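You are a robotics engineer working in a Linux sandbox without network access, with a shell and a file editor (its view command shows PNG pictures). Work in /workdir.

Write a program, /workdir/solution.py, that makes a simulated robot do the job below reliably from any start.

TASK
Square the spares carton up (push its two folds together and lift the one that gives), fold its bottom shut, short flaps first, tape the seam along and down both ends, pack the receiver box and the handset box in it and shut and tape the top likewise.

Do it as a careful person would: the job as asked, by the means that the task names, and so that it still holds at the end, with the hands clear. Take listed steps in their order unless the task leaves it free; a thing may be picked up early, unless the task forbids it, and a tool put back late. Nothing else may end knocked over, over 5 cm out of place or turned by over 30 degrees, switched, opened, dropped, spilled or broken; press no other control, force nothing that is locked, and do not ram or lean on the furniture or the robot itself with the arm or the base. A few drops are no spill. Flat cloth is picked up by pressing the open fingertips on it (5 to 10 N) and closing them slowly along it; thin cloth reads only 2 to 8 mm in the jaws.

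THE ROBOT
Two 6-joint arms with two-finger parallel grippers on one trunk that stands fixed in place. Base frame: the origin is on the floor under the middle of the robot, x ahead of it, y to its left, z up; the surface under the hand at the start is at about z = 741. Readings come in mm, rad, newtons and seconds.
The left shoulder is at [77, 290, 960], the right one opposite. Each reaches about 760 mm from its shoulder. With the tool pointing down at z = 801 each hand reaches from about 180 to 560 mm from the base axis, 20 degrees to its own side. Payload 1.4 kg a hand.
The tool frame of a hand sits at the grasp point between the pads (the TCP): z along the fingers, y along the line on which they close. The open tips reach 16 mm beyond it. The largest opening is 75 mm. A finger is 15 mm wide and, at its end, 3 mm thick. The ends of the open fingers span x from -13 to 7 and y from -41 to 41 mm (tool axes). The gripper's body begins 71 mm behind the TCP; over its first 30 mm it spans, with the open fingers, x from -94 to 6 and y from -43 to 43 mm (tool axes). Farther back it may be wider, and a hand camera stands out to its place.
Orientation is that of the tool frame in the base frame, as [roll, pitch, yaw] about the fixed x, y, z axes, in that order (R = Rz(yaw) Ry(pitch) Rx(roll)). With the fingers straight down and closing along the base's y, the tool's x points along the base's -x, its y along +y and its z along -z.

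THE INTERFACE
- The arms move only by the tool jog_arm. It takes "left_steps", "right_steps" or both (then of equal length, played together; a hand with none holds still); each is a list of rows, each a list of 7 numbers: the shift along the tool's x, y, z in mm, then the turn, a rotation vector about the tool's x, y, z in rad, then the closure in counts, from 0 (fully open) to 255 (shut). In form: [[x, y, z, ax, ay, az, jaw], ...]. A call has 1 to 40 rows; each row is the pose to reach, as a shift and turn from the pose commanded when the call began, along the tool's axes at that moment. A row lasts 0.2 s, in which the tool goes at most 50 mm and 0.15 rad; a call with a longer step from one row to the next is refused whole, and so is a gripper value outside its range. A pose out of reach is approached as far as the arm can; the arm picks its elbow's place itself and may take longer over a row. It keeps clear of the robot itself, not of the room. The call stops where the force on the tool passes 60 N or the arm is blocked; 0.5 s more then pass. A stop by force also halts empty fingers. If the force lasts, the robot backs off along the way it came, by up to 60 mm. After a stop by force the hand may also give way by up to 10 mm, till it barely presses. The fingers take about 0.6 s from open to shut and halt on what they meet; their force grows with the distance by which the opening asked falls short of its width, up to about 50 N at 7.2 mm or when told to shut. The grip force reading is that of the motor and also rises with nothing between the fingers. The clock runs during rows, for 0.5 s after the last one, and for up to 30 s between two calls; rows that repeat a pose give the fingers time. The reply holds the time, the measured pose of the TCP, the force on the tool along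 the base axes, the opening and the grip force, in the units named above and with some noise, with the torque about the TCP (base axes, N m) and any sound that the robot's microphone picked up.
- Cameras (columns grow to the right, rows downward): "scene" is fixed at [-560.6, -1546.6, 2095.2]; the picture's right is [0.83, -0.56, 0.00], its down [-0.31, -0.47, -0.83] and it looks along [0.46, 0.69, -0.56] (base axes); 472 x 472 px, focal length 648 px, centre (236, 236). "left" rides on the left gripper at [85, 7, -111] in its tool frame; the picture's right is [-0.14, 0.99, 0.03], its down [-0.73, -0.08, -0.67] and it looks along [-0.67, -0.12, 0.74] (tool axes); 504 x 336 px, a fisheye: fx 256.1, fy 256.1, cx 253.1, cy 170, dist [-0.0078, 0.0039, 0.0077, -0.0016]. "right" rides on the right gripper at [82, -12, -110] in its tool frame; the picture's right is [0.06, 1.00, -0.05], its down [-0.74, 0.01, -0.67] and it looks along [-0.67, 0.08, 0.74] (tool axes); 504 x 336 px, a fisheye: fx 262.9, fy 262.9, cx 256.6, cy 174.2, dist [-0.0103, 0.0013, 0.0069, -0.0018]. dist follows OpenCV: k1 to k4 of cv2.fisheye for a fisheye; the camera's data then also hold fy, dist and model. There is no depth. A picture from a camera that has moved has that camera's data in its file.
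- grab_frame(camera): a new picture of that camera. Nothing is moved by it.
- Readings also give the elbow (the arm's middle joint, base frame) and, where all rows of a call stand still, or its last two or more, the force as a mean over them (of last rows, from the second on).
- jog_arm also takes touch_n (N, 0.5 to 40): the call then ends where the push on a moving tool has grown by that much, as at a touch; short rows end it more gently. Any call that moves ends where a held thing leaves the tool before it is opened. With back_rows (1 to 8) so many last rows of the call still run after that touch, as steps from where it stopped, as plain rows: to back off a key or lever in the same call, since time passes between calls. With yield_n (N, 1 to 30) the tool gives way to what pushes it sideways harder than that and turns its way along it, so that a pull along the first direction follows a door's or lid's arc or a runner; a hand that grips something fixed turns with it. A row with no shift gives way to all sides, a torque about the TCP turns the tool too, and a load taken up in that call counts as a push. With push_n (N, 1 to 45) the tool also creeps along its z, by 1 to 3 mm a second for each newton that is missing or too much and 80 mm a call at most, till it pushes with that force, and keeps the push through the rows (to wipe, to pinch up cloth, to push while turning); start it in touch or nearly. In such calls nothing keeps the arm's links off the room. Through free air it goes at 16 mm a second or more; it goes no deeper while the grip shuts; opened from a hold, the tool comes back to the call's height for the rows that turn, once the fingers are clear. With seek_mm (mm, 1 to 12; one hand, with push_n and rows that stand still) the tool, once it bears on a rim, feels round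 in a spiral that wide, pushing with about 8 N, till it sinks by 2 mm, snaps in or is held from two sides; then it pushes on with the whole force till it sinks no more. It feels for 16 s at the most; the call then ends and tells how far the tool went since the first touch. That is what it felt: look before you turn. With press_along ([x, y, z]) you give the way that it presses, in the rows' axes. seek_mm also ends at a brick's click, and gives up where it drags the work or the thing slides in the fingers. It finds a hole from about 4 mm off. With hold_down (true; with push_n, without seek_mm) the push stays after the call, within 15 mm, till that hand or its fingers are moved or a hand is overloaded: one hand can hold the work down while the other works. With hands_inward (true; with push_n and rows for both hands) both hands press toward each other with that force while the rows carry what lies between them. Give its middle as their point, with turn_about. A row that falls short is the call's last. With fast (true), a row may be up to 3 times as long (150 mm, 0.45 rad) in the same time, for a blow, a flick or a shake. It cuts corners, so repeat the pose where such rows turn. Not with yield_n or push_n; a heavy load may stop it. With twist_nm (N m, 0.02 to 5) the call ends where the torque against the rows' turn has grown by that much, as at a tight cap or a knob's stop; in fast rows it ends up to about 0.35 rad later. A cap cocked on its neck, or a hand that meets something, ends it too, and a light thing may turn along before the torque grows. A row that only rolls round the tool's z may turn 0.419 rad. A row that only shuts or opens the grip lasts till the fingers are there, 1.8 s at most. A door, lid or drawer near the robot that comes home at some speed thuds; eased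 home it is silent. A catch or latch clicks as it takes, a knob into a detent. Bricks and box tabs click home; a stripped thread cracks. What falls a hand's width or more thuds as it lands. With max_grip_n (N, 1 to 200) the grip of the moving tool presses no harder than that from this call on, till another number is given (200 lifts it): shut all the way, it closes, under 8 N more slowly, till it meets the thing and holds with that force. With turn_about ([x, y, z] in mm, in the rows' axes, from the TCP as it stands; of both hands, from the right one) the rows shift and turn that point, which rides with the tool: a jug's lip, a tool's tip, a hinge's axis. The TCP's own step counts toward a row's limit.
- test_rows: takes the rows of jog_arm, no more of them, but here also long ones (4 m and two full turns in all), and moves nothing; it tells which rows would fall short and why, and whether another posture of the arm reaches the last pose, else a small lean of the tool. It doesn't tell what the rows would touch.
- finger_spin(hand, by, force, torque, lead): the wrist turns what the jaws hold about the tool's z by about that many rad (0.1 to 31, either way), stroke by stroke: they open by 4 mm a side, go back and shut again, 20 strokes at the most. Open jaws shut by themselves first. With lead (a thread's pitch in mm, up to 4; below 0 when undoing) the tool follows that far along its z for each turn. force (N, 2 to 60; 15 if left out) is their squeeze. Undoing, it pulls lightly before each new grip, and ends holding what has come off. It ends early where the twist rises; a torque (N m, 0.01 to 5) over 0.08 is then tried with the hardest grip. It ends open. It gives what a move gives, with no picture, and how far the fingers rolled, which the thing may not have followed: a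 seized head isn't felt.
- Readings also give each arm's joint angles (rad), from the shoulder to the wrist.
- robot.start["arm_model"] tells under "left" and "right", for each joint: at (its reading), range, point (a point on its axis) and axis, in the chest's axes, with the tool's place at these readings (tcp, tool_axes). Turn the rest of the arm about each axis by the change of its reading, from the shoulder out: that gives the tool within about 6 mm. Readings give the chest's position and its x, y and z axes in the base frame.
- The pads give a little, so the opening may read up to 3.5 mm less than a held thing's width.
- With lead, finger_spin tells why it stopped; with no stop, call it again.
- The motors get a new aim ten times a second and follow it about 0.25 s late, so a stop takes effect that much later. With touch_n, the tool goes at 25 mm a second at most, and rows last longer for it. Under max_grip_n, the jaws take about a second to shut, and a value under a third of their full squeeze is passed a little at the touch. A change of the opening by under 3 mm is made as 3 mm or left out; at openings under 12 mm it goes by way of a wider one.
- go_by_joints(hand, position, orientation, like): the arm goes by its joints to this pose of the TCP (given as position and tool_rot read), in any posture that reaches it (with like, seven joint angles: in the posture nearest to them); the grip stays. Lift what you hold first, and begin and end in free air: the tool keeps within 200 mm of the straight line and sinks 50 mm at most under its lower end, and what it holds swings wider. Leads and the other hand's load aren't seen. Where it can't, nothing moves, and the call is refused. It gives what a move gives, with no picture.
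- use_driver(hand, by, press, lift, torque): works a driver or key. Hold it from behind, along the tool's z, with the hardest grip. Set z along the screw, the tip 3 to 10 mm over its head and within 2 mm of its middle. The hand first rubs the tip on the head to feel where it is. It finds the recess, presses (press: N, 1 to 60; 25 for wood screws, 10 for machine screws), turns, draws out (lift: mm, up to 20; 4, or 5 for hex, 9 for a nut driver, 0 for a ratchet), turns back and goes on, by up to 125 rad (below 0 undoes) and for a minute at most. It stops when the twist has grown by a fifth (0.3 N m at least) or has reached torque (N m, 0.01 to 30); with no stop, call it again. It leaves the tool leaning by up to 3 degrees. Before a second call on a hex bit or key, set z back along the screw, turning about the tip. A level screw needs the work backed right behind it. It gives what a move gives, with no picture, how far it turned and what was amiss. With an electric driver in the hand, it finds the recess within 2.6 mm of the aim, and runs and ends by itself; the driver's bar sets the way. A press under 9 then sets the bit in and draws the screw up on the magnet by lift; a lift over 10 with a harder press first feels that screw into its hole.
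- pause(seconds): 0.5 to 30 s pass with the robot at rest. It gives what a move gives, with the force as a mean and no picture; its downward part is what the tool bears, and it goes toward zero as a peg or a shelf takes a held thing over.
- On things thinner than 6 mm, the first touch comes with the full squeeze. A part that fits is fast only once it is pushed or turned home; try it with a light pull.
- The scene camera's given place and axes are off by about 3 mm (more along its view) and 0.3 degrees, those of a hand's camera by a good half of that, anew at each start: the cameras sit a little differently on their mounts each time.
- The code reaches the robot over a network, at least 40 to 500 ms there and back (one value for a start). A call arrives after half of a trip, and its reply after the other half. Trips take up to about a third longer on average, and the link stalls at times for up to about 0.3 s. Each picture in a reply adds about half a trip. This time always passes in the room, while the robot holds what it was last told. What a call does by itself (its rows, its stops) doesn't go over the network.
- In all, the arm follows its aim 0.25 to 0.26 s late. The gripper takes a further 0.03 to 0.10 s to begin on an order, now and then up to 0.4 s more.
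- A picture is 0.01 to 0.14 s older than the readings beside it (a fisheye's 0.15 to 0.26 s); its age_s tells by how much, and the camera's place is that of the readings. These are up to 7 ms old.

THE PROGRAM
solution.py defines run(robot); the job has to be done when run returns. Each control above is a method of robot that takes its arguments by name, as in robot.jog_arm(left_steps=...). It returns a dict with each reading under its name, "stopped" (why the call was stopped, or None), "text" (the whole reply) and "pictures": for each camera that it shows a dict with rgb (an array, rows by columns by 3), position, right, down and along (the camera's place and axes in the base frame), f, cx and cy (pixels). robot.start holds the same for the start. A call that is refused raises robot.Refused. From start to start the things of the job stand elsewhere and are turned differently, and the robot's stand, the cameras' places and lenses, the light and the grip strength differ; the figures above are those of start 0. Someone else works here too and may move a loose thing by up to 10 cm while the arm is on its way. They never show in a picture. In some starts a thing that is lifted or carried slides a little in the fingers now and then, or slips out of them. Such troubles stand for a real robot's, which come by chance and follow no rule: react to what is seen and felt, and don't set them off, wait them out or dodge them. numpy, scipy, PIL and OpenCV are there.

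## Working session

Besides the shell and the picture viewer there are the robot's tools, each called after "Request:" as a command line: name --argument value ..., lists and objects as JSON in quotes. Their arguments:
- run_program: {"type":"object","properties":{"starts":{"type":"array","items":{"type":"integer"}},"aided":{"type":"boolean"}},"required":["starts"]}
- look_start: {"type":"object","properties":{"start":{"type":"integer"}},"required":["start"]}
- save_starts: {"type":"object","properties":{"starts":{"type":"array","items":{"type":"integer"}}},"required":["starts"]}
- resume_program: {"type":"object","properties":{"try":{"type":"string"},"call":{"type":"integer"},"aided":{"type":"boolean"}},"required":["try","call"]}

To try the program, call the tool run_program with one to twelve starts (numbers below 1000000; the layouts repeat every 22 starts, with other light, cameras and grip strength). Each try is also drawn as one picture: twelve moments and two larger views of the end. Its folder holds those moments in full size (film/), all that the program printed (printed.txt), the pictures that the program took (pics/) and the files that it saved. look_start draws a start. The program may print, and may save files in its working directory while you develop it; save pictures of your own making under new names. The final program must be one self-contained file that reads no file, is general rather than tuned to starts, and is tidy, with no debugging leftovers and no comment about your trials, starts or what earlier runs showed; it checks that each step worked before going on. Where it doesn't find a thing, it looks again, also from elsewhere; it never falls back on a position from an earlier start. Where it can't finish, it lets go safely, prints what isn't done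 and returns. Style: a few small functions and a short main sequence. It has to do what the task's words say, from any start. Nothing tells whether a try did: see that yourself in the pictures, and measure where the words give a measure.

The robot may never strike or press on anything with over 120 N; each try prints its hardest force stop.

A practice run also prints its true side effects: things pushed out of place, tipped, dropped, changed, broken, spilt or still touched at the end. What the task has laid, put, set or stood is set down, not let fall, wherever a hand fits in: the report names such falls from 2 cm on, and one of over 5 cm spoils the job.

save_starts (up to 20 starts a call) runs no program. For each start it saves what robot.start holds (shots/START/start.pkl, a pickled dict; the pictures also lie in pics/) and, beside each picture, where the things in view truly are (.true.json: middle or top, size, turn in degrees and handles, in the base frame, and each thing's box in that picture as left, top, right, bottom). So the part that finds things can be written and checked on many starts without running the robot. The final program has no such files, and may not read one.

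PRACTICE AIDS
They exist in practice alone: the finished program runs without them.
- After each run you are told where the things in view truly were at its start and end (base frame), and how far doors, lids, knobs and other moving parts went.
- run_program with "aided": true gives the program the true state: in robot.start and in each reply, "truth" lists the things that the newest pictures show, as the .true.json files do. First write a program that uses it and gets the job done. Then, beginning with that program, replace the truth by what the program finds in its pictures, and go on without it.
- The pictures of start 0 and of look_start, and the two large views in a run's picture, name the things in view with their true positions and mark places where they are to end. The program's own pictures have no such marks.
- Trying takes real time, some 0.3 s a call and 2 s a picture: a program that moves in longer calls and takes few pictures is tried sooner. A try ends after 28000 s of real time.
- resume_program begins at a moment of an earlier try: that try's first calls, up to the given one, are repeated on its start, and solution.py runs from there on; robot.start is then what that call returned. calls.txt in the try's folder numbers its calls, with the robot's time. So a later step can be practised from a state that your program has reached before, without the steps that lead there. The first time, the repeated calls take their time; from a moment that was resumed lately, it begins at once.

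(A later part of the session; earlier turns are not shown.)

Request:
run_program --starts '[206,207,208,209,210,211,212,213,214,215]' --aided false

```text
start 206: the program ran to its end; ended at 1884 s after 750 calls; force stops 0; side effects: none; picture: runs/119_start206/film.png
truly, at the start (base frame, mm): spares carton middle [463.0, -204.0, 738.0], turned -98.0 degrees; receiver box middle [382.0, 45.0, 755.0], turned 90.0 degrees; spares carton inside top [419.0, -197.0, 809.0], turned -98.0 degrees; handset box middle [602.0, -14.0, 752.0], turned -68.0 degrees; spares carton back bottom flap middle [357.0, -330.0, 746.0], turned to 0.0 degrees (shut 90.0, open 0.0); spares carton front bottom flap middle [377.0, -191.0, 738.0], turned to 0.0 degrees (shut 90.0, open 0.0); spares carton left bottom flap middle [386.0, -162.0, 744.0], turned to 0.0 degrees (shut 90.0, open 0.0); spares carton back wall middle [442.0, -342.0, 746.0], turned to 178.0 degrees (shut 90.0, open 0.0); spares carton left wall middle [467.0, -174.0, 744.0], turned to 2.0 degrees (shut 90.0, open 0.0); spares carton back top flap middle [528.0, -355.0, 746.0], turned to 0.0 degrees (shut 90.0, open 0.0); spares carton front top flap middle [548.0, -217.0, 738.0], turned to 0.0 degrees (shut 90.0, open 0.0); spares carton left top flap middle [549.0, -186.0, 744.0], turned to 0.0 degrees (shut 90.0, open 0.0)
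truly, at the end (base frame, mm): spares carton middle [509.0, -39.0, 788.0], turned -37.0 degrees; spares carton back top flap middle [446.0, -127.0, 839.0], turned to 90.4 degrees (shut 90.0, open 0.0); spares carton back wall middle [425.0, -156.0, 788.0], turned to 90.9 degrees (shut 90.0, open 0.0); spares carton right top flap middle [520.0, -137.0, 835.0], turned to 90.5 degrees (shut 90.0, open 0.0); spares carton left top flap middle [414.0, -57.0, 835.0], turned to 90.9 degrees (shut 90.0, open 0.0); spares carton front top flap middle [488.0, -68.0, 839.0], turned to 90.4 degrees (shut 90.0, open 0.0); spares carton left wall middle [385.0, -37.0, 788.0], turned to 89.1 degrees (shut 90.0, open 0.0)
truly, parts that move: spares carton back bottom flap turns from 90 (shut) to 0 (open) degrees: 0 at the start, -0.1 to 90.4 on the way, 90 at the end; spares carton front bottom flap turns from 90 (shut) to 0 (open) degrees: 0 at the start, -0.1 to 90.4 on the way, 90 at the end; spares carton left bottom flap turns from 90 (shut) to 0 (open) degrees: 0 at the start, 0 to 145.7 on the way, 89.7 at the end; spares carton back wall turns from 90 (shut) to 0 (open) degrees: 178 at the start, 45 to 178 on the way, 90.9 at the end; spares carton left wall turns from 90 (shut) to 0 (open) degrees: 2 at the start, 2 to 135 on the way, 89.1 at the end; spares carton back top flap turns from 90 (shut) to 0 (open) degrees: 0 at the start, -12.7 to 90.4 on the way, 90.4 at the end; spares carton front top flap turns from 90 (shut) to 0 (open) degrees: 0 at the start, -9.2 to 90.4 on the way, 90.4 at the end; spares carton left top flap turns from 90 (shut) to 0 (open) degrees: 0 at the start, -79 to 146.3 on the way, 90.9 at the end
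Trouble: stopped in row 5 (left hand): the held thing left the tool; the commanded pose is now the measured one.
Trouble: the tape gun has slipped in the fingers.
Trouble: the tape gun sits badly in the fingers.
Trouble: the tape gun has slipped in the fingers.
The carton is packed and taped.

start 207: the program ran to its end; ended at 1906 s after 761 calls; force stops 0; side effects: none; picture: runs/119_start207/film.png
truly, at the start (base frame, mm): spares carton middle [450.0, -85.0, 744.0], turned -69.0 degrees; receiver box middle [386.0, 134.0, 759.0], turned -41.0 degrees; spares carton inside top [408.0, -101.0, 816.0], turned -69.0 degrees; handset box middle [598.0, 100.0, 756.0], turned 53.0 degrees; spares carton front bottom flap middle [369.0, -116.0, 744.0], turned to 0.0 degrees (shut 90.0, open 0.0); spares carton back bottom flap middle [420.0, -247.0, 753.0], turned to 0.0 degrees (shut 90.0, open 0.0); spares carton left bottom flap middle [362.0, -87.0, 750.0], turned to 0.0 degrees (shut 90.0, open 0.0); spares carton right bottom flap middle [435.0, -273.0, 746.0], turned to -0.0 degrees (shut 90.0, open 0.0); spares carton left wall middle [439.0, -57.0, 750.0], turned to 2.0 degrees (shut 90.0, open 0.0); spares carton back wall middle [501.0, -215.0, 753.0], turned to 178.0 degrees (shut 90.0, open 0.0); spares carton right wall middle [512.0, -243.0, 746.0], turned to 2.0 degrees (shut 90.0, open 0.0); spares carton left top flap middle [515.0, -27.0, 750.0], turned to 0.0 degrees (shut 90.0, open 0.0); spares carton front top flap middle [530.0, -53.0, 744.0], turned to 0.0 degrees (shut 90.0, open 0.0); spares carton back top flap middle [581.0, -184.0, 753.0], turned to 0.0 degrees (shut 90.0, open 0.0); blue tape gun middle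 [591.0, -473.0, 771.0], turned -16.0 degrees
truly, at the end (base frame, mm): spares carton middle [413.0, 37.0, 846.0], turned -119.0 degrees; receiver box middle [422.0, 351.0, 759.0], turned 1.0 degrees; spares carton inside top [339.0, -4.0, 848.0], turned -119.0 degrees; handset box middle [423.0, 431.0, 756.0], turned -180.0 degrees; spares carton left wall middle [379.0, -23.0, 948.0], turned to 88.0 degrees (shut 90.0, open 0.0); spares carton left bottom flap middle [342.0, -2.0, 912.0], turned to 96.4 degrees (shut 90.0, open 0.0); spares carton front bottom flap middle [333.0, 61.0, 846.0], turned to 30.4 degrees (shut 90.0, open 0.0); spares carton left top flap middle [452.0, -63.0, 947.0], turned to 1.2 degrees (shut 90.0, open 0.0); spares carton front top flap middle [488.0, -6.0, 846.0], turned to 1.2 degrees (shut 90.0, open 0.0); spares carton back bottom flap middle [267.0, -47.0, 846.0], turned to -0.4 degrees (shut 90.0, open 0.0); spares carton right bottom flap middle [341.0, -9.0, 779.0], turned to 100.1 degrees (shut 90.0, open 0.0); spares carton back wall middle [343.0, -89.0, 846.0], turned to 92.0 degrees (shut 90.0, open 0.0); spares carton back top flap middle [420.0, -128.0, 846.0], turned to 4.3 degrees (shut 90.0, open 0.0); spares carton right top flap middle [448.0, -69.0, 745.0], turned to 1.1 degrees (shut 90.0, open 0.0)
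truly, parts that move: spares carton front bottom flap turns from 90 (shut) to 0 (open) degrees: 0 at the start, -1.2 to 62.4 on the way, 30.4 at the end; spares carton back bottom flap turns from 90 (shut) to 0 (open) degrees: 0 at the start, -0.5 to 0.5 on the way, -0.4 at the end; spares carton left bottom flap turns from 90 (shut) to 0 (open) degrees: 0 at the start, 0 to 163.5 on the way, 96.4 at the end; spares carton right bottom flap turns from 90 (shut) to 0 (open) degrees: -0 at the start, -0 to 166.8 on the way, 100.1 at the end; spares carton left wall turns from 90 (shut) to 0 (open) degrees: 2 at the start, 2 to 135 on the way, 88 at the end; spares carton back wall turns from 90 (shut) to 0 (open) degrees: 178 at the start, 45 to 178 on the way, 92 at the end; spares carton right wall turns from 90 (shut) to 0 (open) degrees: 2 at the start, 2 to 135 on the way, 88 at the end; spares carton left top flap turns from 90 (shut) to 0 (open) degrees: 0 at the start, 0 to 4.2 on the way, 1.2 at the end
Trouble: the long flap sticks.
Trouble: the long flap sticks.
Trouble: the long flap sticks.
Trouble: the long flap sticks.
Trouble: the long flap sticks.
Trouble: the long flap sticks.
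Trouble: the long flap sticks.
Trouble: the long flap sticks.
Giving up: a step keeps failing. Not done: shutting and taping the bottom, packing the boxes, shutting and taping the top, putting the tape gun back.

start 208: the program ran to its end; ended at 1483 s after 525 calls; force stops 0; side effects: none; picture: runs/119_start208/film.png
truly, at the start (base frame, mm): spares carton middle [491.0, -192.0, 737.0], turned -87.0 degrees; receiver box middle [450.0, 197.0, 755.0], turned -121.0 degrees; spares carton inside top [446.0, -194.0, 809.0], turned -87.0 degrees; handset box middle [440.0, 0.0, 751.0], turned -95.0 degrees; spares carton back bottom flap middle [412.0, -337.0, 746.0], turned to 0.0 degrees (shut 90.0, open 0.0); spares carton front bottom flap middle [404.0, -197.0, 737.0], turned to 0.0 degrees (shut 90.0, open 0.0); spares carton right bottom flap middle [418.0, -366.0, 739.0], turned to -0.0 degrees (shut 90.0, open 0.0); spares carton left bottom flap middle [406.0, -167.0, 743.0], turned to 0.0 degrees (shut 90.0, open 0.0); spares carton back wall middle [499.0, -332.0, 746.0], turned to 178.0 degrees (shut 90.0, open 0.0); spares carton right wall middle [500.0, -362.0, 739.0], turned to 2.0 degrees (shut 90.0, open 0.0); spares carton left wall middle [489.0, -162.0, 743.0], turned to 2.0 degrees (shut 90.0, open 0.0); spares carton back top flap middle [585.0, -327.0, 746.0], turned to 0.0 degrees (shut 90.0, open 0.0); spares carton right top flap middle [583.0, -357.0, 739.0], turned to -0.0 degrees (shut 90.0, open 0.0); spares carton front top flap middle [577.0, -187.0, 737.0], turned to 0.0 degrees (shut 90.0, open 0.0); spares carton left top flap middle [571.0, -157.0, 743.0], turned to 0.0 degrees (shut 90.0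, open 0.0); blue tape gun middle [560.0, -631.0, 764.0], turned 49.0 degrees
truly, at the end (base frame, mm): spares carton middle [514.0, -42.0, 788.0], turned -34.0 degrees; spares carton back top flap middle [454.0, -132.0, 838.0], turned to 90.4 degrees (shut 90.0, open 0.0); spares carton back wall middle [434.0, -161.0, 788.0], turned to 90.8 degrees (shut 90.0, open 0.0); spares carton right top flap middle [528.0, -139.0, 834.0], turned to 91.0 degrees (shut 90.0, open 0.0); spares carton left top flap middle [419.0, -64.0, 833.0], turned to 91.6 degrees (shut 90.0, open 0.0); spares carton front top flap middle [494.0, -71.0, 838.0], turned to 90.4 degrees (shut 90.0, open 0.0); spares carton right wall middle [558.0, -159.0, 788.0], turned to 89.2 degrees (shut 90.0, open 0.0); spares carton left wall middle [390.0, -44.0, 788.0], turned to 89.2 degrees (shut 90.0, open 0.0)
truly, parts that move: spares carton back bottom flap turns from 90 (shut) to 0 (open) degrees: 0 at the start, 0 to 90.4 on the way, 90 at the end; spares carton front bottom flap turns from 90 (shut) to 0 (open) degrees: 0 at the start, -0.9 to 90.5 on the way, 90 at the end; spares carton right bottom flap turns from 90 (shut) to 0 (open) degrees: -0 at the start, -0 to 151 on the way, 89.7 at the end; spares carton left bottom flap turns from 90 (shut) to 0 (open) degrees: 0 at the start, 0 to 153.1 on the way, 89.7 at the end; spares carton back wall turns from 90 (shut) to 0 (open) degrees: 178 at the start, 45 to 178 on the way, 90.8 at the end; spares carton right wall turns from 90 (shut) to 0 (open) degrees: 2 at the start, 2 to 135 on the way, 89.2 at the end; spares carton left wall turns from 90 (shut) to 0 (open) degrees: 2 at the start, 2 to 135 on the way, 89.2 at the end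; spares carton back top flap turns from 90 (shut) to 0 (open) degrees: 0 at the start, -12 to 90.5 on the way, 90.4 at the end
Trouble: the receiver box is not where it was.
The carton is packed and taped.

start 209: the program ran to its end; ended at 1310 s after 501 calls; force stops 0; side effects: none; picture: runs/119_start209/film.png
truly, at the start (base frame, mm): spares carton middle [513.0, -141.0, 742.0], turned -122.0 degrees; receiver box middle [459.0, 185.0, 758.0], turned -13.0 degrees; spares carton inside top [476.0, -117.0, 813.0], turned -122.0 degrees; handset box middle [582.0, 79.0, 755.0], turned 7.0 degrees; spares carton back bottom flap middle [366.0, -214.0, 750.0], turned to 0.0 degrees (shut 90.0, open 0.0); spares carton right bottom flap middle [353.0, -241.0, 744.0], turned to -0.0 degrees (shut 90.0, open 0.0); spares carton front bottom flap middle [440.0, -95.0, 742.0], turned to 0.0 degrees (shut 90.0, open 0.0); spares carton back wall middle [439.0, -259.0, 750.0], turned to 178.0 degrees (shut 90.0, open 0.0); spares carton left bottom flap middle [460.0, -72.0, 748.0], turned to 0.0 degrees (shut 90.0, open 0.0); spares carton right wall middle [423.0, -285.0, 744.0], turned to 2.0 degrees (shut 90.0, open 0.0); spares carton left wall middle [530.0, -116.0, 748.0], turned to 2.0 degrees (shut 90.0, open 0.0); spares carton back top flap middle [512.0, -305.0, 750.0], turned to 0.0 degrees (shut 90.0, open 0.0); spares carton front top flap middle [587.0, -187.0, 742.0], turned to 0.0 degrees (shut 90.0, open 0.0); spares carton left top flap middle [599.0, -159.0, 748.0], turned to 0.0 degrees (shut 90.0, open 0.0)
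truly, at the end (base frame, mm): spares carton middle [507.0, -34.0, 792.0], turned -35.0 degrees; spares carton back top flap middle [450.0, -126.0, 843.0], turned to 90.3 degrees (shut 90.0, open 0.0); spares carton back wall middle [430.0, -155.0, 792.0], turned to 92.8 degrees (shut 90.0, open 0.0); spares carton right top flap middle [522.0, -134.0, 839.0], turned to 90.2 degrees (shut 90.0, open 0.0); spares carton left top flap middle [415.0, -55.0, 838.0], turned to 91.7 degrees (shut 90.0, open 0.0); spares carton front top flap middle [486.0, -63.0, 843.0], turned to 90.4 degrees (shut 90.0, open 0.0); spares carton right wall middle [552.0, -153.0, 792.0], turned to 87.2 degrees (shut 90.0, open 0.0); spares carton left wall middle [385.0, -36.0, 792.0], turned to 87.2 degrees (shut 90.0, open 0.0)
truly, parts that move: spares carton back bottom flap turns from 90 (shut) to 0 (open) degrees: 0 at the start, 0 to 90.3 on the way, 90 at the end; spares carton right bottom flap turns from 90 (shut) to 0 (open) degrees: -0 at the start, -0 to 147.4 on the way, 89.7 at the end; spares carton front bottom flap turns from 90 (shut) to 0 (open) degrees: 0 at the start, -0.4 to 90.4 on the way, 90 at the end; spares carton back wall turns from 90 (shut) to 0 (open) degrees: 178 at the start, 45 to 178 on the way, 92.8 at the end; spares carton left bottom flap turns from 90 (shut) to 0 (open) degrees: 0 at the start, 0 to 153.2 on the way, 89.7 at the end; spares carton right wall turns from 90 (shut) to 0 (open) degrees: 2 at the start, 2 to 135 on the way, 87.2 at the end; spares carton left wall turns from 90 (shut) to 0 (open) degrees: 2 at the start, 2 to 135 on the way, 87.2 at the end; spares carton back top flap turns from 90 (shut) to 0 (open) degrees: 0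 at the start, -11.4 to 90.4 on the way, 90.3 at the end
Trouble: the receiver box is not where it was.
The carton is packed and taped.

start 210: the program ran to its end; ended at 1245 s after 446 calls; force stops 0; side effects: none; picture: runs/119_start210/film.png
truly, at the start (base frame, mm): receiver box middle [343.0, 121.0, 747.0], turned 98.0 degrees; spares carton inside top [483.0, -78.0, 804.0], turned -111.0 degrees; handset box middle [472.0, 122.0, 745.0], turned 85.0 degrees; spares carton back bottom flap middle [393.0, -194.0, 741.0], turned to 0.0 degrees (shut 90.0, open 0.0); spares carton front bottom flap middle [444.0, -63.0, 732.0], turned to 0.0 degrees (shut 90.0, open 0.0); spares carton back wall middle [474.0, -225.0, 741.0], turned to 178.0 degrees (shut 90.0, open 0.0); spares carton left bottom flap middle [459.0, -37.0, 738.0], turned to 0.0 degrees (shut 90.0, open 0.0); spares carton right wall middle [463.0, -253.0, 735.0], turned to 2.0 degrees (shut 90.0, open 0.0); spares carton left wall middle [535.0, -67.0, 738.0], turned to 2.0 degrees (shut 90.0, open 0.0); spares carton back top flap middle [554.0, -256.0, 741.0], turned to 0.0 degrees (shut 90.0, open 0.0); spares carton front top flap middle [605.0, -126.0, 732.0], turned to 0.0 degrees (shut 90.0, open 0.0); spares carton left top flap middle [612.0, -97.0, 738.0], turned to 0.0 degrees (shut 90.0, open 0.0); blue tape gun middle [518.0, -531.0, 759.0], turned 52.0 degrees
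truly, at the end (base frame, mm): spares carton middle [509.0, -29.0, 783.0], turned -37.0 degrees; spares carton back top flap middle [448.0, -119.0, 833.0], turned to 90.3 degrees (shut 90.0, open 0.0); spares carton back wall middle [426.0, -147.0, 783.0], turned to 92.6 degrees (shut 90.0, open 0.0); spares carton right top flap middle [519.0, -130.0, 829.0], turned to 90.1 degrees (shut 90.0, open 0.0); blue tape gun middle [521.0, -529.0, 759.0], turned 54.0 degrees; spares carton left top flap middle [416.0, -47.0, 826.0], turned to 95.1 degrees (shut 90.0, open 0.0); spares carton front top flap middle [487.0, -58.0, 833.0], turned to 90.4 degrees (shut 90.0, open 0.0); spares carton right wall middle [548.0, -150.0, 783.0], turned to 87.4 degrees (shut 90.0, open 0.0)
truly, parts that move: spares carton back bottom flap turns from 90 (shut) to 0 (open) degrees: 0 at the start, 0 to 90.5 on the way, 90 at the end; spares carton front bottom flap turns from 90 (shut) to 0 (open) degrees: 0 at the start, -0.9 to 90.5 on the way, 90 at the end; spares carton back wall turns from 90 (shut) to 0 (open) degrees: 178 at the start, 45 to 178 on the way, 92.6 at the end; spares carton left bottom flap turns from 90 (shut) to 0 (open) degrees: 0 at the start, 0 to 152.9 on the way, 89.7 at the end; spares carton right wall turns from 90 (shut) to 0 (open) degrees: 2 at the start, 2 to 135 on the way, 87.4 at the end; spares carton left wall turns from 90 (shut) to 0 (open) degrees: 2 at the start, 2 to 135 on the way, 87.4 at the end; spares carton back top flap turns from 90 (shut) to 0 (open) degrees: 0 at the start, -11.5 to 90.4 on the way, 90.3 at the end; spares carton front top flap turns from 90 (shut) to 0 (open) degrees: 0 at the start, -9.3 to 90.4 on the way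, 90.4 at the end
The carton is packed and taped.

start 211: the program ran to its end; ended at 1736 s after 601 calls; force stops 0; side effects: none; picture: runs/119_start211/film.png
truly, at the start (base frame, mm): spares carton middle [424.0, -281.0, 746.0], turned 25.0 degrees; receiver box middle [518.0, -39.0, 761.0], turned 68.0 degrees; spares carton inside top [442.0, -321.0, 817.0], turned 25.0 degrees; handset box middle [356.0, -39.0, 758.0], turned -100.0 degrees; spares carton left wall middle [396.0, -293.0, 752.0], turned to 2.0 degrees (shut 90.0, open 0.0); spares carton left bottom flap middle [431.0, -368.0, 752.0], turned to 0.0 degrees (shut 90.0, open 0.0); spares carton front bottom flap middle [460.0, -359.0, 746.0], turned to 0.0 degrees (shut 90.0, open 0.0); spares carton left top flap middle [362.0, -218.0, 752.0], turned to 0.0 degrees (shut 90.0, open 0.0); spares carton front top flap middle [388.0, -202.0, 746.0], turned to 0.0 degrees (shut 90.0, open 0.0); spares carton back wall middle [551.0, -222.0, 754.0], turned to 178.0 degrees (shut 90.0, open 0.0); spares carton back bottom flap middle [587.0, -301.0, 754.0], turned to 0.0 degrees (shut 90.0, open 0.0); spares carton back top flap middle [515.0, -144.0, 754.0], turned to 0.0 degrees (shut 90.0, open 0.0); blue tape gun middle [443.0, -619.0, 773.0], turned 30.0 degrees; spares carton right top flap middle [544.0, -135.0, 748.0], turned to -0.0 degrees (shut 90.0, open 0.0)
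truly, at the end (base frame, mm): spares carton middle [505.0, -28.0, 796.0], turned -37.0 degrees; spares carton back top flap middle [446.0, -119.0, 847.0], turned to 90.3 degrees (shut 90.0, open 0.0); spares carton back wall middle [425.0, -147.0, 796.0], turned to 92.6 degrees (shut 90.0, open 0.0); spares carton right top flap middle [517.0, -128.0, 843.0], turned to 90.8 degrees (shut 90.0, open 0.0); spares carton left top flap middle [412.0, -47.0, 841.0], turned to 93.6 degrees (shut 90.0, open 0.0); blue tape gun middle [448.0, -622.0, 773.0], turned 31.0 degrees; spares carton front top flap middle [484.0, -57.0, 847.0], turned to 90.4 degrees (shut 90.0, open 0.0); spares carton right wall middle [547.0, -148.0, 796.0], turned to 87.4 degrees (shut 90.0, open 0.0); spares carton left wall middle [383.0, -27.0, 796.0], turned to 87.4 degrees (shut 90.0, open 0.0)
truly, parts that move: spares carton left wall turns from 90 (shut) to 0 (open) degrees: 2 at the start, 2 to 135 on the way, 87.4 at the end; spares carton left bottom flap turns from 90 (shut) to 0 (open) degrees: 0 at the start, 0 to 148.8 on the way, 89.7 at the end; spares carton front bottom flap turns from 90 (shut) to 0 (open) degrees: 0 at the start, -0.8 to 90.4 on the way, 90 at the end; spares carton left top flap turns from 90 (shut) to 0 (open) degrees: 0 at the start, -20.7 to 154.6 on the way, 93.6 at the end; spares carton front top flap turns from 90 (shut) to 0 (open) degrees: 0 at the start, -9 to 90.4 on the way, 90.4 at the end; spares carton back wall turns from 90 (shut) to 0 (open) degrees: 178 at the start, 45 to 178 on the way, 92.6 at the end; spares carton back bottom flap turns from 90 (shut) to 0 (open) degrees: 0 at the start, 0 to 90.5 on the way, 90 at the end; spares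 carton back top flap turns from 90 (shut) to 0 (open) degrees: 0 at the start, -10.9 to 90.4 on the way, 90.3 at the end
Trouble: the receiver box is not in the fingers.
Trouble: stopped in row 4 (left hand): the held thing left the tool; the commanded pose is now the measured one.
The carton is packed and taped.

start 212: the program ran to its end; ended at 1212 s after 446 calls; force stops 0; side effects: none; picture: runs/119_start212/film.png
truly, at the start (base frame, mm): spares carton middle [425.0, -78.0, 734.0], turned -108.0 degrees; receiver box middle [475.0, 101.0, 751.0], turned -59.0 degrees; spares carton inside top [383.0, -64.0, 806.0], turned -108.0 degrees; handset box middle [638.0, 96.0, 748.0], turned -160.0 degrees; spares carton left bottom flap middle [356.0, -24.0, 740.0], turned to 0.0 degrees (shut 90.0, open 0.0); spares carton front bottom flap middle [343.0, -51.0, 734.0], turned to 0.0 degrees (shut 90.0, open 0.0); spares carton left wall middle [434.0, -49.0, 740.0], turned to 2.0 degrees (shut 90.0, open 0.0); blue tape gun middle [472.0, -540.0, 761.0], turned 44.0 degrees; spares carton left top flap middle [513.0, -74.0, 740.0], turned to 0.0 degrees (shut 90.0, open 0.0); spares carton front top flap middle [507.0, -104.0, 734.0], turned to 0.0 degrees (shut 90.0, open 0.0); spares carton right bottom flap middle [295.0, -215.0, 736.0], turned to -0.0 degrees (shut 90.0, open 0.0); spares carton right wall middle [373.0, -240.0, 736.0], turned to 2.0 degrees (shut 90.0, open 0.0); spares carton back bottom flap middle [300.0, -185.0, 743.0], turned to 0.0 degrees (shut 90.0, open 0.0); spares carton back wall middle [383.0, -211.0, 743.0], turned to 178.0 degrees (shut 90.0, open 0.0); spares carton back top flap middle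 [465.0, -237.0, 743.0], turned to 0.0 degrees (shut 90.0, open 0.0)
truly, at the end (base frame, mm): spares carton middle [507.0, -37.0, 785.0], turned -41.0 degrees; spares carton back top flap middle [438.0, -119.0, 835.0], turned to 90.4 degrees (shut 90.0, open 0.0); spares carton back wall middle [414.0, -146.0, 785.0], turned to 90.8 degrees (shut 90.0, open 0.0); blue tape gun middle [482.0, -536.0, 761.0], turned 45.0 degrees; spares carton right top flap middle [511.0, -135.0, 830.0], turned to 91.5 degrees (shut 90.0, open 0.0); spares carton left top flap middle [411.0, -48.0, 830.0], turned to 92.3 degrees (shut 90.0, open 0.0); spares carton front top flap middle [484.0, -64.0, 835.0], turned to 90.5 degrees (shut 90.0, open 0.0); spares carton right wall middle [538.0, -158.0, 785.0], turned to 89.2 degrees (shut 90.0, open 0.0)
truly, parts that move: spares carton left bottom flap turns from 90 (shut) to 0 (open) degrees: 0 at the start, 0 to 154.8 on the way, 89.7 at the end; spares carton front bottom flap turns from 90 (shut) to 0 (open) degrees: 0 at the start, -0.4 to 90.6 on the way, 90 at the end; spares carton left wall turns from 90 (shut) to 0 (open) degrees: 2 at the start, 2 to 135 on the way, 89.2 at the end; spares carton left top flap turns from 90 (shut) to 0 (open) degrees: 0 at the start, -72.6 to 152.9 on the way, 92.3 at the end; spares carton front top flap turns from 90 (shut) to 0 (open) degrees: 0 at the start, -11.4 to 90.5 on the way, 90.5 at the end; spares carton right bottom flap turns from 90 (shut) to 0 (open) degrees: -0 at the start, -0 to 153.6 on the way, 89.7 at the end; spares carton right wall turns from 90 (shut) to 0 (open) degrees: 2 at the start, 2 to 105.9 on the way, 89.2 at the end; spares carton back bottom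 flap turns from 90 (shut) to 0 (open) degrees: 0 at the start, 0 to 90.5 on the way, 90 at the end
The carton is packed and taped.

start 213: the program ran to its end; ended at 1237 s after 441 calls; force stops 0; side effects: none; picture: runs/119_start213/film.png
truly, at the start (base frame, mm): spares carton middle [449.0, -185.0, 737.0], turned -76.0 degrees; receiver box middle [375.0, 235.0, 754.0], turned 150.0 degrees; spares carton inside top [406.0, -196.0, 809.0], turned -76.0 degrees; handset box middle [457.0, 122.0, 751.0], turned 174.0 degrees; spares carton left bottom flap middle [362.0, -176.0, 743.0], turned to 0.0 degrees (shut 90.0, open 0.0); spares carton front bottom flap middle [365.0, -206.0, 737.0], turned to 0.0 degrees (shut 90.0, open 0.0); spares carton left wall middle [442.0, -156.0, 743.0], turned to 2.0 degrees (shut 90.0, open 0.0); spares carton back bottom flap middle [399.0, -342.0, 746.0], turned to 0.0 degrees (shut 90.0, open 0.0); spares carton right bottom flap middle [410.0, -370.0, 739.0], turned to -0.0 degrees (shut 90.0, open 0.0); spares carton back wall middle [483.0, -321.0, 746.0], turned to 178.0 degrees (shut 90.0, open 0.0); spares carton left top flap middle [522.0, -136.0, 743.0], turned to 0.0 degrees (shut 90.0, open 0.0); spares carton front top flap middle [533.0, -164.0, 737.0], turned to 0.0 degrees (shut 90.0, open 0.0); spares carton right wall middle [490.0, -350.0, 739.0], turned to 2.0 degrees (shut 90.0, open 0.0); spares carton back top flap middle [567.0, -300.0, 746.0], turned to 0.0 degrees (shut 90.0, open 0.0); spares carton right top flap middle [570.0, -330.0, 739.0], turned to -0.0 degrees (shut 90.0, open 0.0)
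truly, at the end (base frame, mm): spares carton middle [512.0, -42.0, 788.0], turned -38.0 degrees; spares carton back top flap middle [449.0, -129.0, 838.0], turned to 90.4 degrees (shut 90.0, open 0.0); spares carton back wall middle [427.0, -157.0, 788.0], turned to 91.6 degrees (shut 90.0, open 0.0); spares carton right top flap middle [521.0, -141.0, 833.0], turned to 91.6 degrees (shut 90.0, open 0.0); spares carton left top flap middle [418.0, -58.0, 831.0], turned to 95.3 degrees (shut 90.0, open 0.0); spares carton front top flap middle [490.0, -70.0, 838.0], turned to 90.5 degrees (shut 90.0, open 0.0); spares carton right wall middle [550.0, -162.0, 788.0], turned to 88.4 degrees (shut 90.0, open 0.0); blue tape gun middle [523.0, -561.0, 764.0], turned 6.0 degrees; spares carton left wall middle [389.0, -37.0, 788.0], turned to 88.4 degrees (shut 90.0, open 0.0)
truly, parts that move: spares carton left bottom flap turns from 90 (shut) to 0 (open) degrees: 0 at the start, 0 to 156.4 on the way, 89.7 at the end; spares carton front bottom flap turns from 90 (shut) to 0 (open) degrees: 0 at the start, -0.7 to 90.5 on the way, 90 at the end; spares carton left wall turns from 90 (shut) to 0 (open) degrees: 2 at the start, 2 to 135 on the way, 88.4 at the end; spares carton back bottom flap turns from 90 (shut) to 0 (open) degrees: 0 at the start, 0 to 90.6 on the way, 90 at the end; spares carton right bottom flap turns from 90 (shut) to 0 (open) degrees: -0 at the start, -0 to 163.6 on the way, 89.7 at the end; spares carton back wall turns from 90 (shut) to 0 (open) degrees: 178 at the start, 45 to 178 on the way, 91.6 at the end; spares carton left top flap turns from 90 (shut) to 0 (open) degrees: 0 at the start, -76.7 to 157.4 on the way, 95.3 at the end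; spares carton front top flap turns from 90 (shut) to 0 (open) degrees: 0 at the start, -8 to 90.5 on the way, 90.5 at the end
The carton is packed and taped.

start 214: the program ran to its end; ended at 1289 s after 443 calls; force stops 0; side effects: none; picture: runs/119_start214/film.png
truly, at the start (base frame, mm): spares carton middle [378.0, -114.0, 748.0], turned -26.0 degrees; receiver box middle [277.0, 82.0, 764.0], turned 80.0 degrees; spares carton inside top [359.0, -154.0, 819.0], turned -26.0 degrees; handset box middle [429.0, 195.0, 761.0], turned -11.0 degrees; spares carton left bottom flap middle [316.0, -176.0, 754.0], turned to 0.0 degrees (shut 90.0, open 0.0); spares carton front bottom flap middle [341.0, -192.0, 748.0], turned to 0.0 degrees (shut 90.0, open 0.0); spares carton left wall middle [351.0, -101.0, 754.0], turned to 2.0 degrees (shut 90.0, open 0.0); spares carton back bottom flap middle [467.0, -252.0, 756.0], turned to 0.0 degrees (shut 90.0, open 0.0); spares carton back wall middle [505.0, -175.0, 756.0], turned to 178.0 degrees (shut 90.0, open 0.0); spares carton left top flap middle [387.0, -27.0, 754.0], turned to 0.0 degrees (shut 90.0, open 0.0); spares carton front top flap middle [416.0, -36.0, 748.0], turned to 0.0 degrees (shut 90.0, open 0.0); spares carton back top flap middle [542.0, -97.0, 756.0], turned to 0.0 degrees (shut 90.0, open 0.0); spares carton right top flap middle [567.0, -113.0, 750.0], turned to -0.0 degrees (shut 90.0, open 0.0); blue tape gun middle [580.0, -513.0, 775.0], turned 46.0 degrees
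truly, at the end (base frame, mm): spares carton middle [508.0, -34.0, 798.0], turned -36.0 degrees; spares carton back top flap middle [447.0, -122.0, 849.0], turned to 90.4 degrees (shut 90.0, open 0.0); spares carton back wall middle [426.0, -151.0, 798.0], turned to 91.1 degrees (shut 90.0, open 0.0); spares carton right top flap middle [520.0, -132.0, 845.0], turned to 90.4 degrees (shut 90.0, open 0.0); spares carton left top flap middle [414.0, -53.0, 844.0], turned to 90.9 degrees (shut 90.0, open 0.0); spares carton front top flap middle [487.0, -62.0, 849.0], turned to 90.4 degrees (shut 90.0, open 0.0); spares carton right wall middle [549.0, -152.0, 798.0], turned to 88.9 degrees (shut 90.0, open 0.0); spares carton left wall middle [385.0, -33.0, 798.0], turned to 88.9 degrees (shut 90.0, open 0.0); blue tape gun middle [586.0, -513.0, 775.0], turned 48.0 degrees
truly, parts that move: spares carton left bottom flap turns from 90 (shut) to 0 (open) degrees: 0 at the start, 0 to 142.9 on the way, 89.7 at the end; spares carton front bottom flap turns from 90 (shut) to 0 (open) degrees: 0 at the start, -0.7 to 90.4 on the way, 90 at the end; spares carton left wall turns from 90 (shut) to 0 (open) degrees: 2 at the start, 2 to 135 on the way, 88.9 at the end; spares carton back bottom flap turns from 90 (shut) to 0 (open) degrees: 0 at the start, 0 to 90.4 on the way, 90 at the end; spares carton back wall turns from 90 (shut) to 0 (open) degrees: 178 at the start, 45 to 178 on the way, 91.1 at the end; spares carton left top flap turns from 90 (shut) to 0 (open) degrees: 0 at the start, -77.7 to 150.3 on the way, 90.9 at the end; spares carton front top flap turns from 90 (shut) to 0 (open) degrees: 0 at the start, -9.3 to 90.4 on the way, 90.4 at the end;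 spares carton back top flap turns from 90 (shut) to 0 (open) degrees: 0 at the start, -11.5 to 90.4 on the way, 90.4 at the end
The carton is packed and taped.

start 215: the program ran to its end; ended at 1224 s after 441 calls; force stops 0; side effects: none; picture: runs/119_start215/film.png
truly, at the start (base frame, mm): spares carton middle [468.0, -112.0, 748.0], turned -122.0 degrees; receiver box middle [656.0, 91.0, 764.0], turned 177.0 degrees; spares carton inside top [430.0, -89.0, 820.0], turned -122.0 degrees; handset box middle [401.0, 180.0, 761.0], turned 81.0 degrees; blue tape gun middle [503.0, -539.0, 775.0], turned 76.0 degrees; spares carton right wall middle [378.0, -257.0, 750.0], turned to 2.0 degrees (shut 90.0, open 0.0); spares carton right bottom flap middle [308.0, -213.0, 750.0], turned to -0.0 degrees (shut 90.0, open 0.0); spares carton back wall middle [394.0, -231.0, 757.0], turned to 178.0 degrees (shut 90.0, open 0.0); spares carton back top flap middle [467.0, -277.0, 757.0], turned to 0.0 degrees (shut 90.0, open 0.0); spares carton back bottom flap middle [321.0, -186.0, 757.0], turned to 0.0 degrees (shut 90.0, open 0.0)
truly, at the end (base frame, mm): spares carton middle [507.0, -40.0, 799.0], turned -36.0 degrees; spares carton back top flap middle [449.0, -132.0, 849.0], turned to 90.3 degrees (shut 90.0, open 0.0); spares carton back wall middle [428.0, -161.0, 799.0], turned to 92.8 degrees (shut 90.0, open 0.0); spares carton left top flap middle [414.0, -61.0, 842.0], turned to 94.8 degrees (shut 90.0, open 0.0); blue tape gun middle [505.0, -539.0, 775.0], turned 78.0 degrees; spares carton front top flap middle [486.0, -69.0, 849.0], turned to 90.4 degrees (shut 90.0, open 0.0); spares carton left wall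 middle [385.0, -41.0, 799.0], turned to 87.2 degrees (shut 90.0, open 0.0)
truly, parts that move: spares carton right wall turns from 90 (shut) to 0 (open) degrees: 2 at the start, 2 to 99.9 on the way, 87.2 at the end; spares carton right bottom flap turns from 90 (shut) to 0 (open) degrees: -0 at the start, -0 to 152.1 on the way, 89.7 at the end; spares carton back wall turns from 90 (shut) to 0 (open) degrees: 178 at the start, 45 to 178 on the way, 92.8 at the end; spares carton back top flap turns from 90 (shut) to 0 (open) degrees: 0 at the start, -13.5 to 90.4 on the way, 90.3 at the end; spares carton back bottom flap turns from 90 (shut) to 0 (open) degrees: 0 at the start, 0 to 90.4 on the way, 90 at the end; spares carton front bottom flap turns from 90 (shut) to 0 (open) degrees: 0 at the start, -0.9 to 90.4 on the way, 90 at the end; spares carton front top flap turns from 90 (shut) to 0 (open) degrees: 0 at the start, -9.1 to 90.5 on the way, 90.4 at the end; spares carton left wall turns from 90 (shut) to 0 (open) degrees: 2 at the start, 2 to 135 on the way, 87.2 at the end
The carton is packed and taped.
```

```bash
cd /workdir; cat dev/all.sh dev/m_all.py; cat dev/build.py | head -30; python3 - <<'E'
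import glob,cv2,numpy as np
fs=sorted(glob.glob('/workdir/runs/119_start207/pics/*_left.png')); n=[int(f.split('/')[-1][:3]) for f in fs]
pick=[f for f,a,b in zip(fs[1:],n,n[1:]) if b-a>19 and b>170][:8]+[fs[-1]]
I=[]
for f in pick:
    im=cv2.imread(f)[0:240,264:504].copy(); cv2.putText(im,f.split('/')[-1][:3],(3,16),0,0.6,(0,255,255),2); I.append(im)
while len(I)<10: I.append(0*I[0])
cv2.imwrite('/workdir/v/a.png',np.vstack([np.hstack(I[:5]),np.hstack(I[5:])]))
E
```

```text
#!/bin/bash
# build the whole job with logging (no dry run)
cd /workdir; python3 dev/build.py ${1:-m_all.py} && python3 -m pyflakes solution.py 2>/dev/null | grep -i undefined; true
def main(rig): job(rig)
SHOW+=['receiver box','handset box','blue tape gun']
#!/usr/bin/env python3
"""build.py main.py [try call]"""
import sys,pickle,base64,glob,os
os.chdir('/workdir/dev')
parts=[p for p in open('PARTS').read().split()]
src=''.join(open(p).read() for p in parts)+open('dev.py').read()
if len(sys.argv)>2:
    d=glob.glob(f'../runs/{sys.argv[2]}*')[0]; n=int(sys.argv[3])
    st=pickle.load(open(d+'/states.pkl','rb'))[n]
    src+=f'RESUME_N={n}\nRESUME={base64.b64encode(st)!r}\n'
else: src+='RESUME_N=0\nRESUME=None\n'
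src+=open(sys.argv[1]).read()
compile(src,'solution.py','exec'); open('../solution.py','w').write(src)
```

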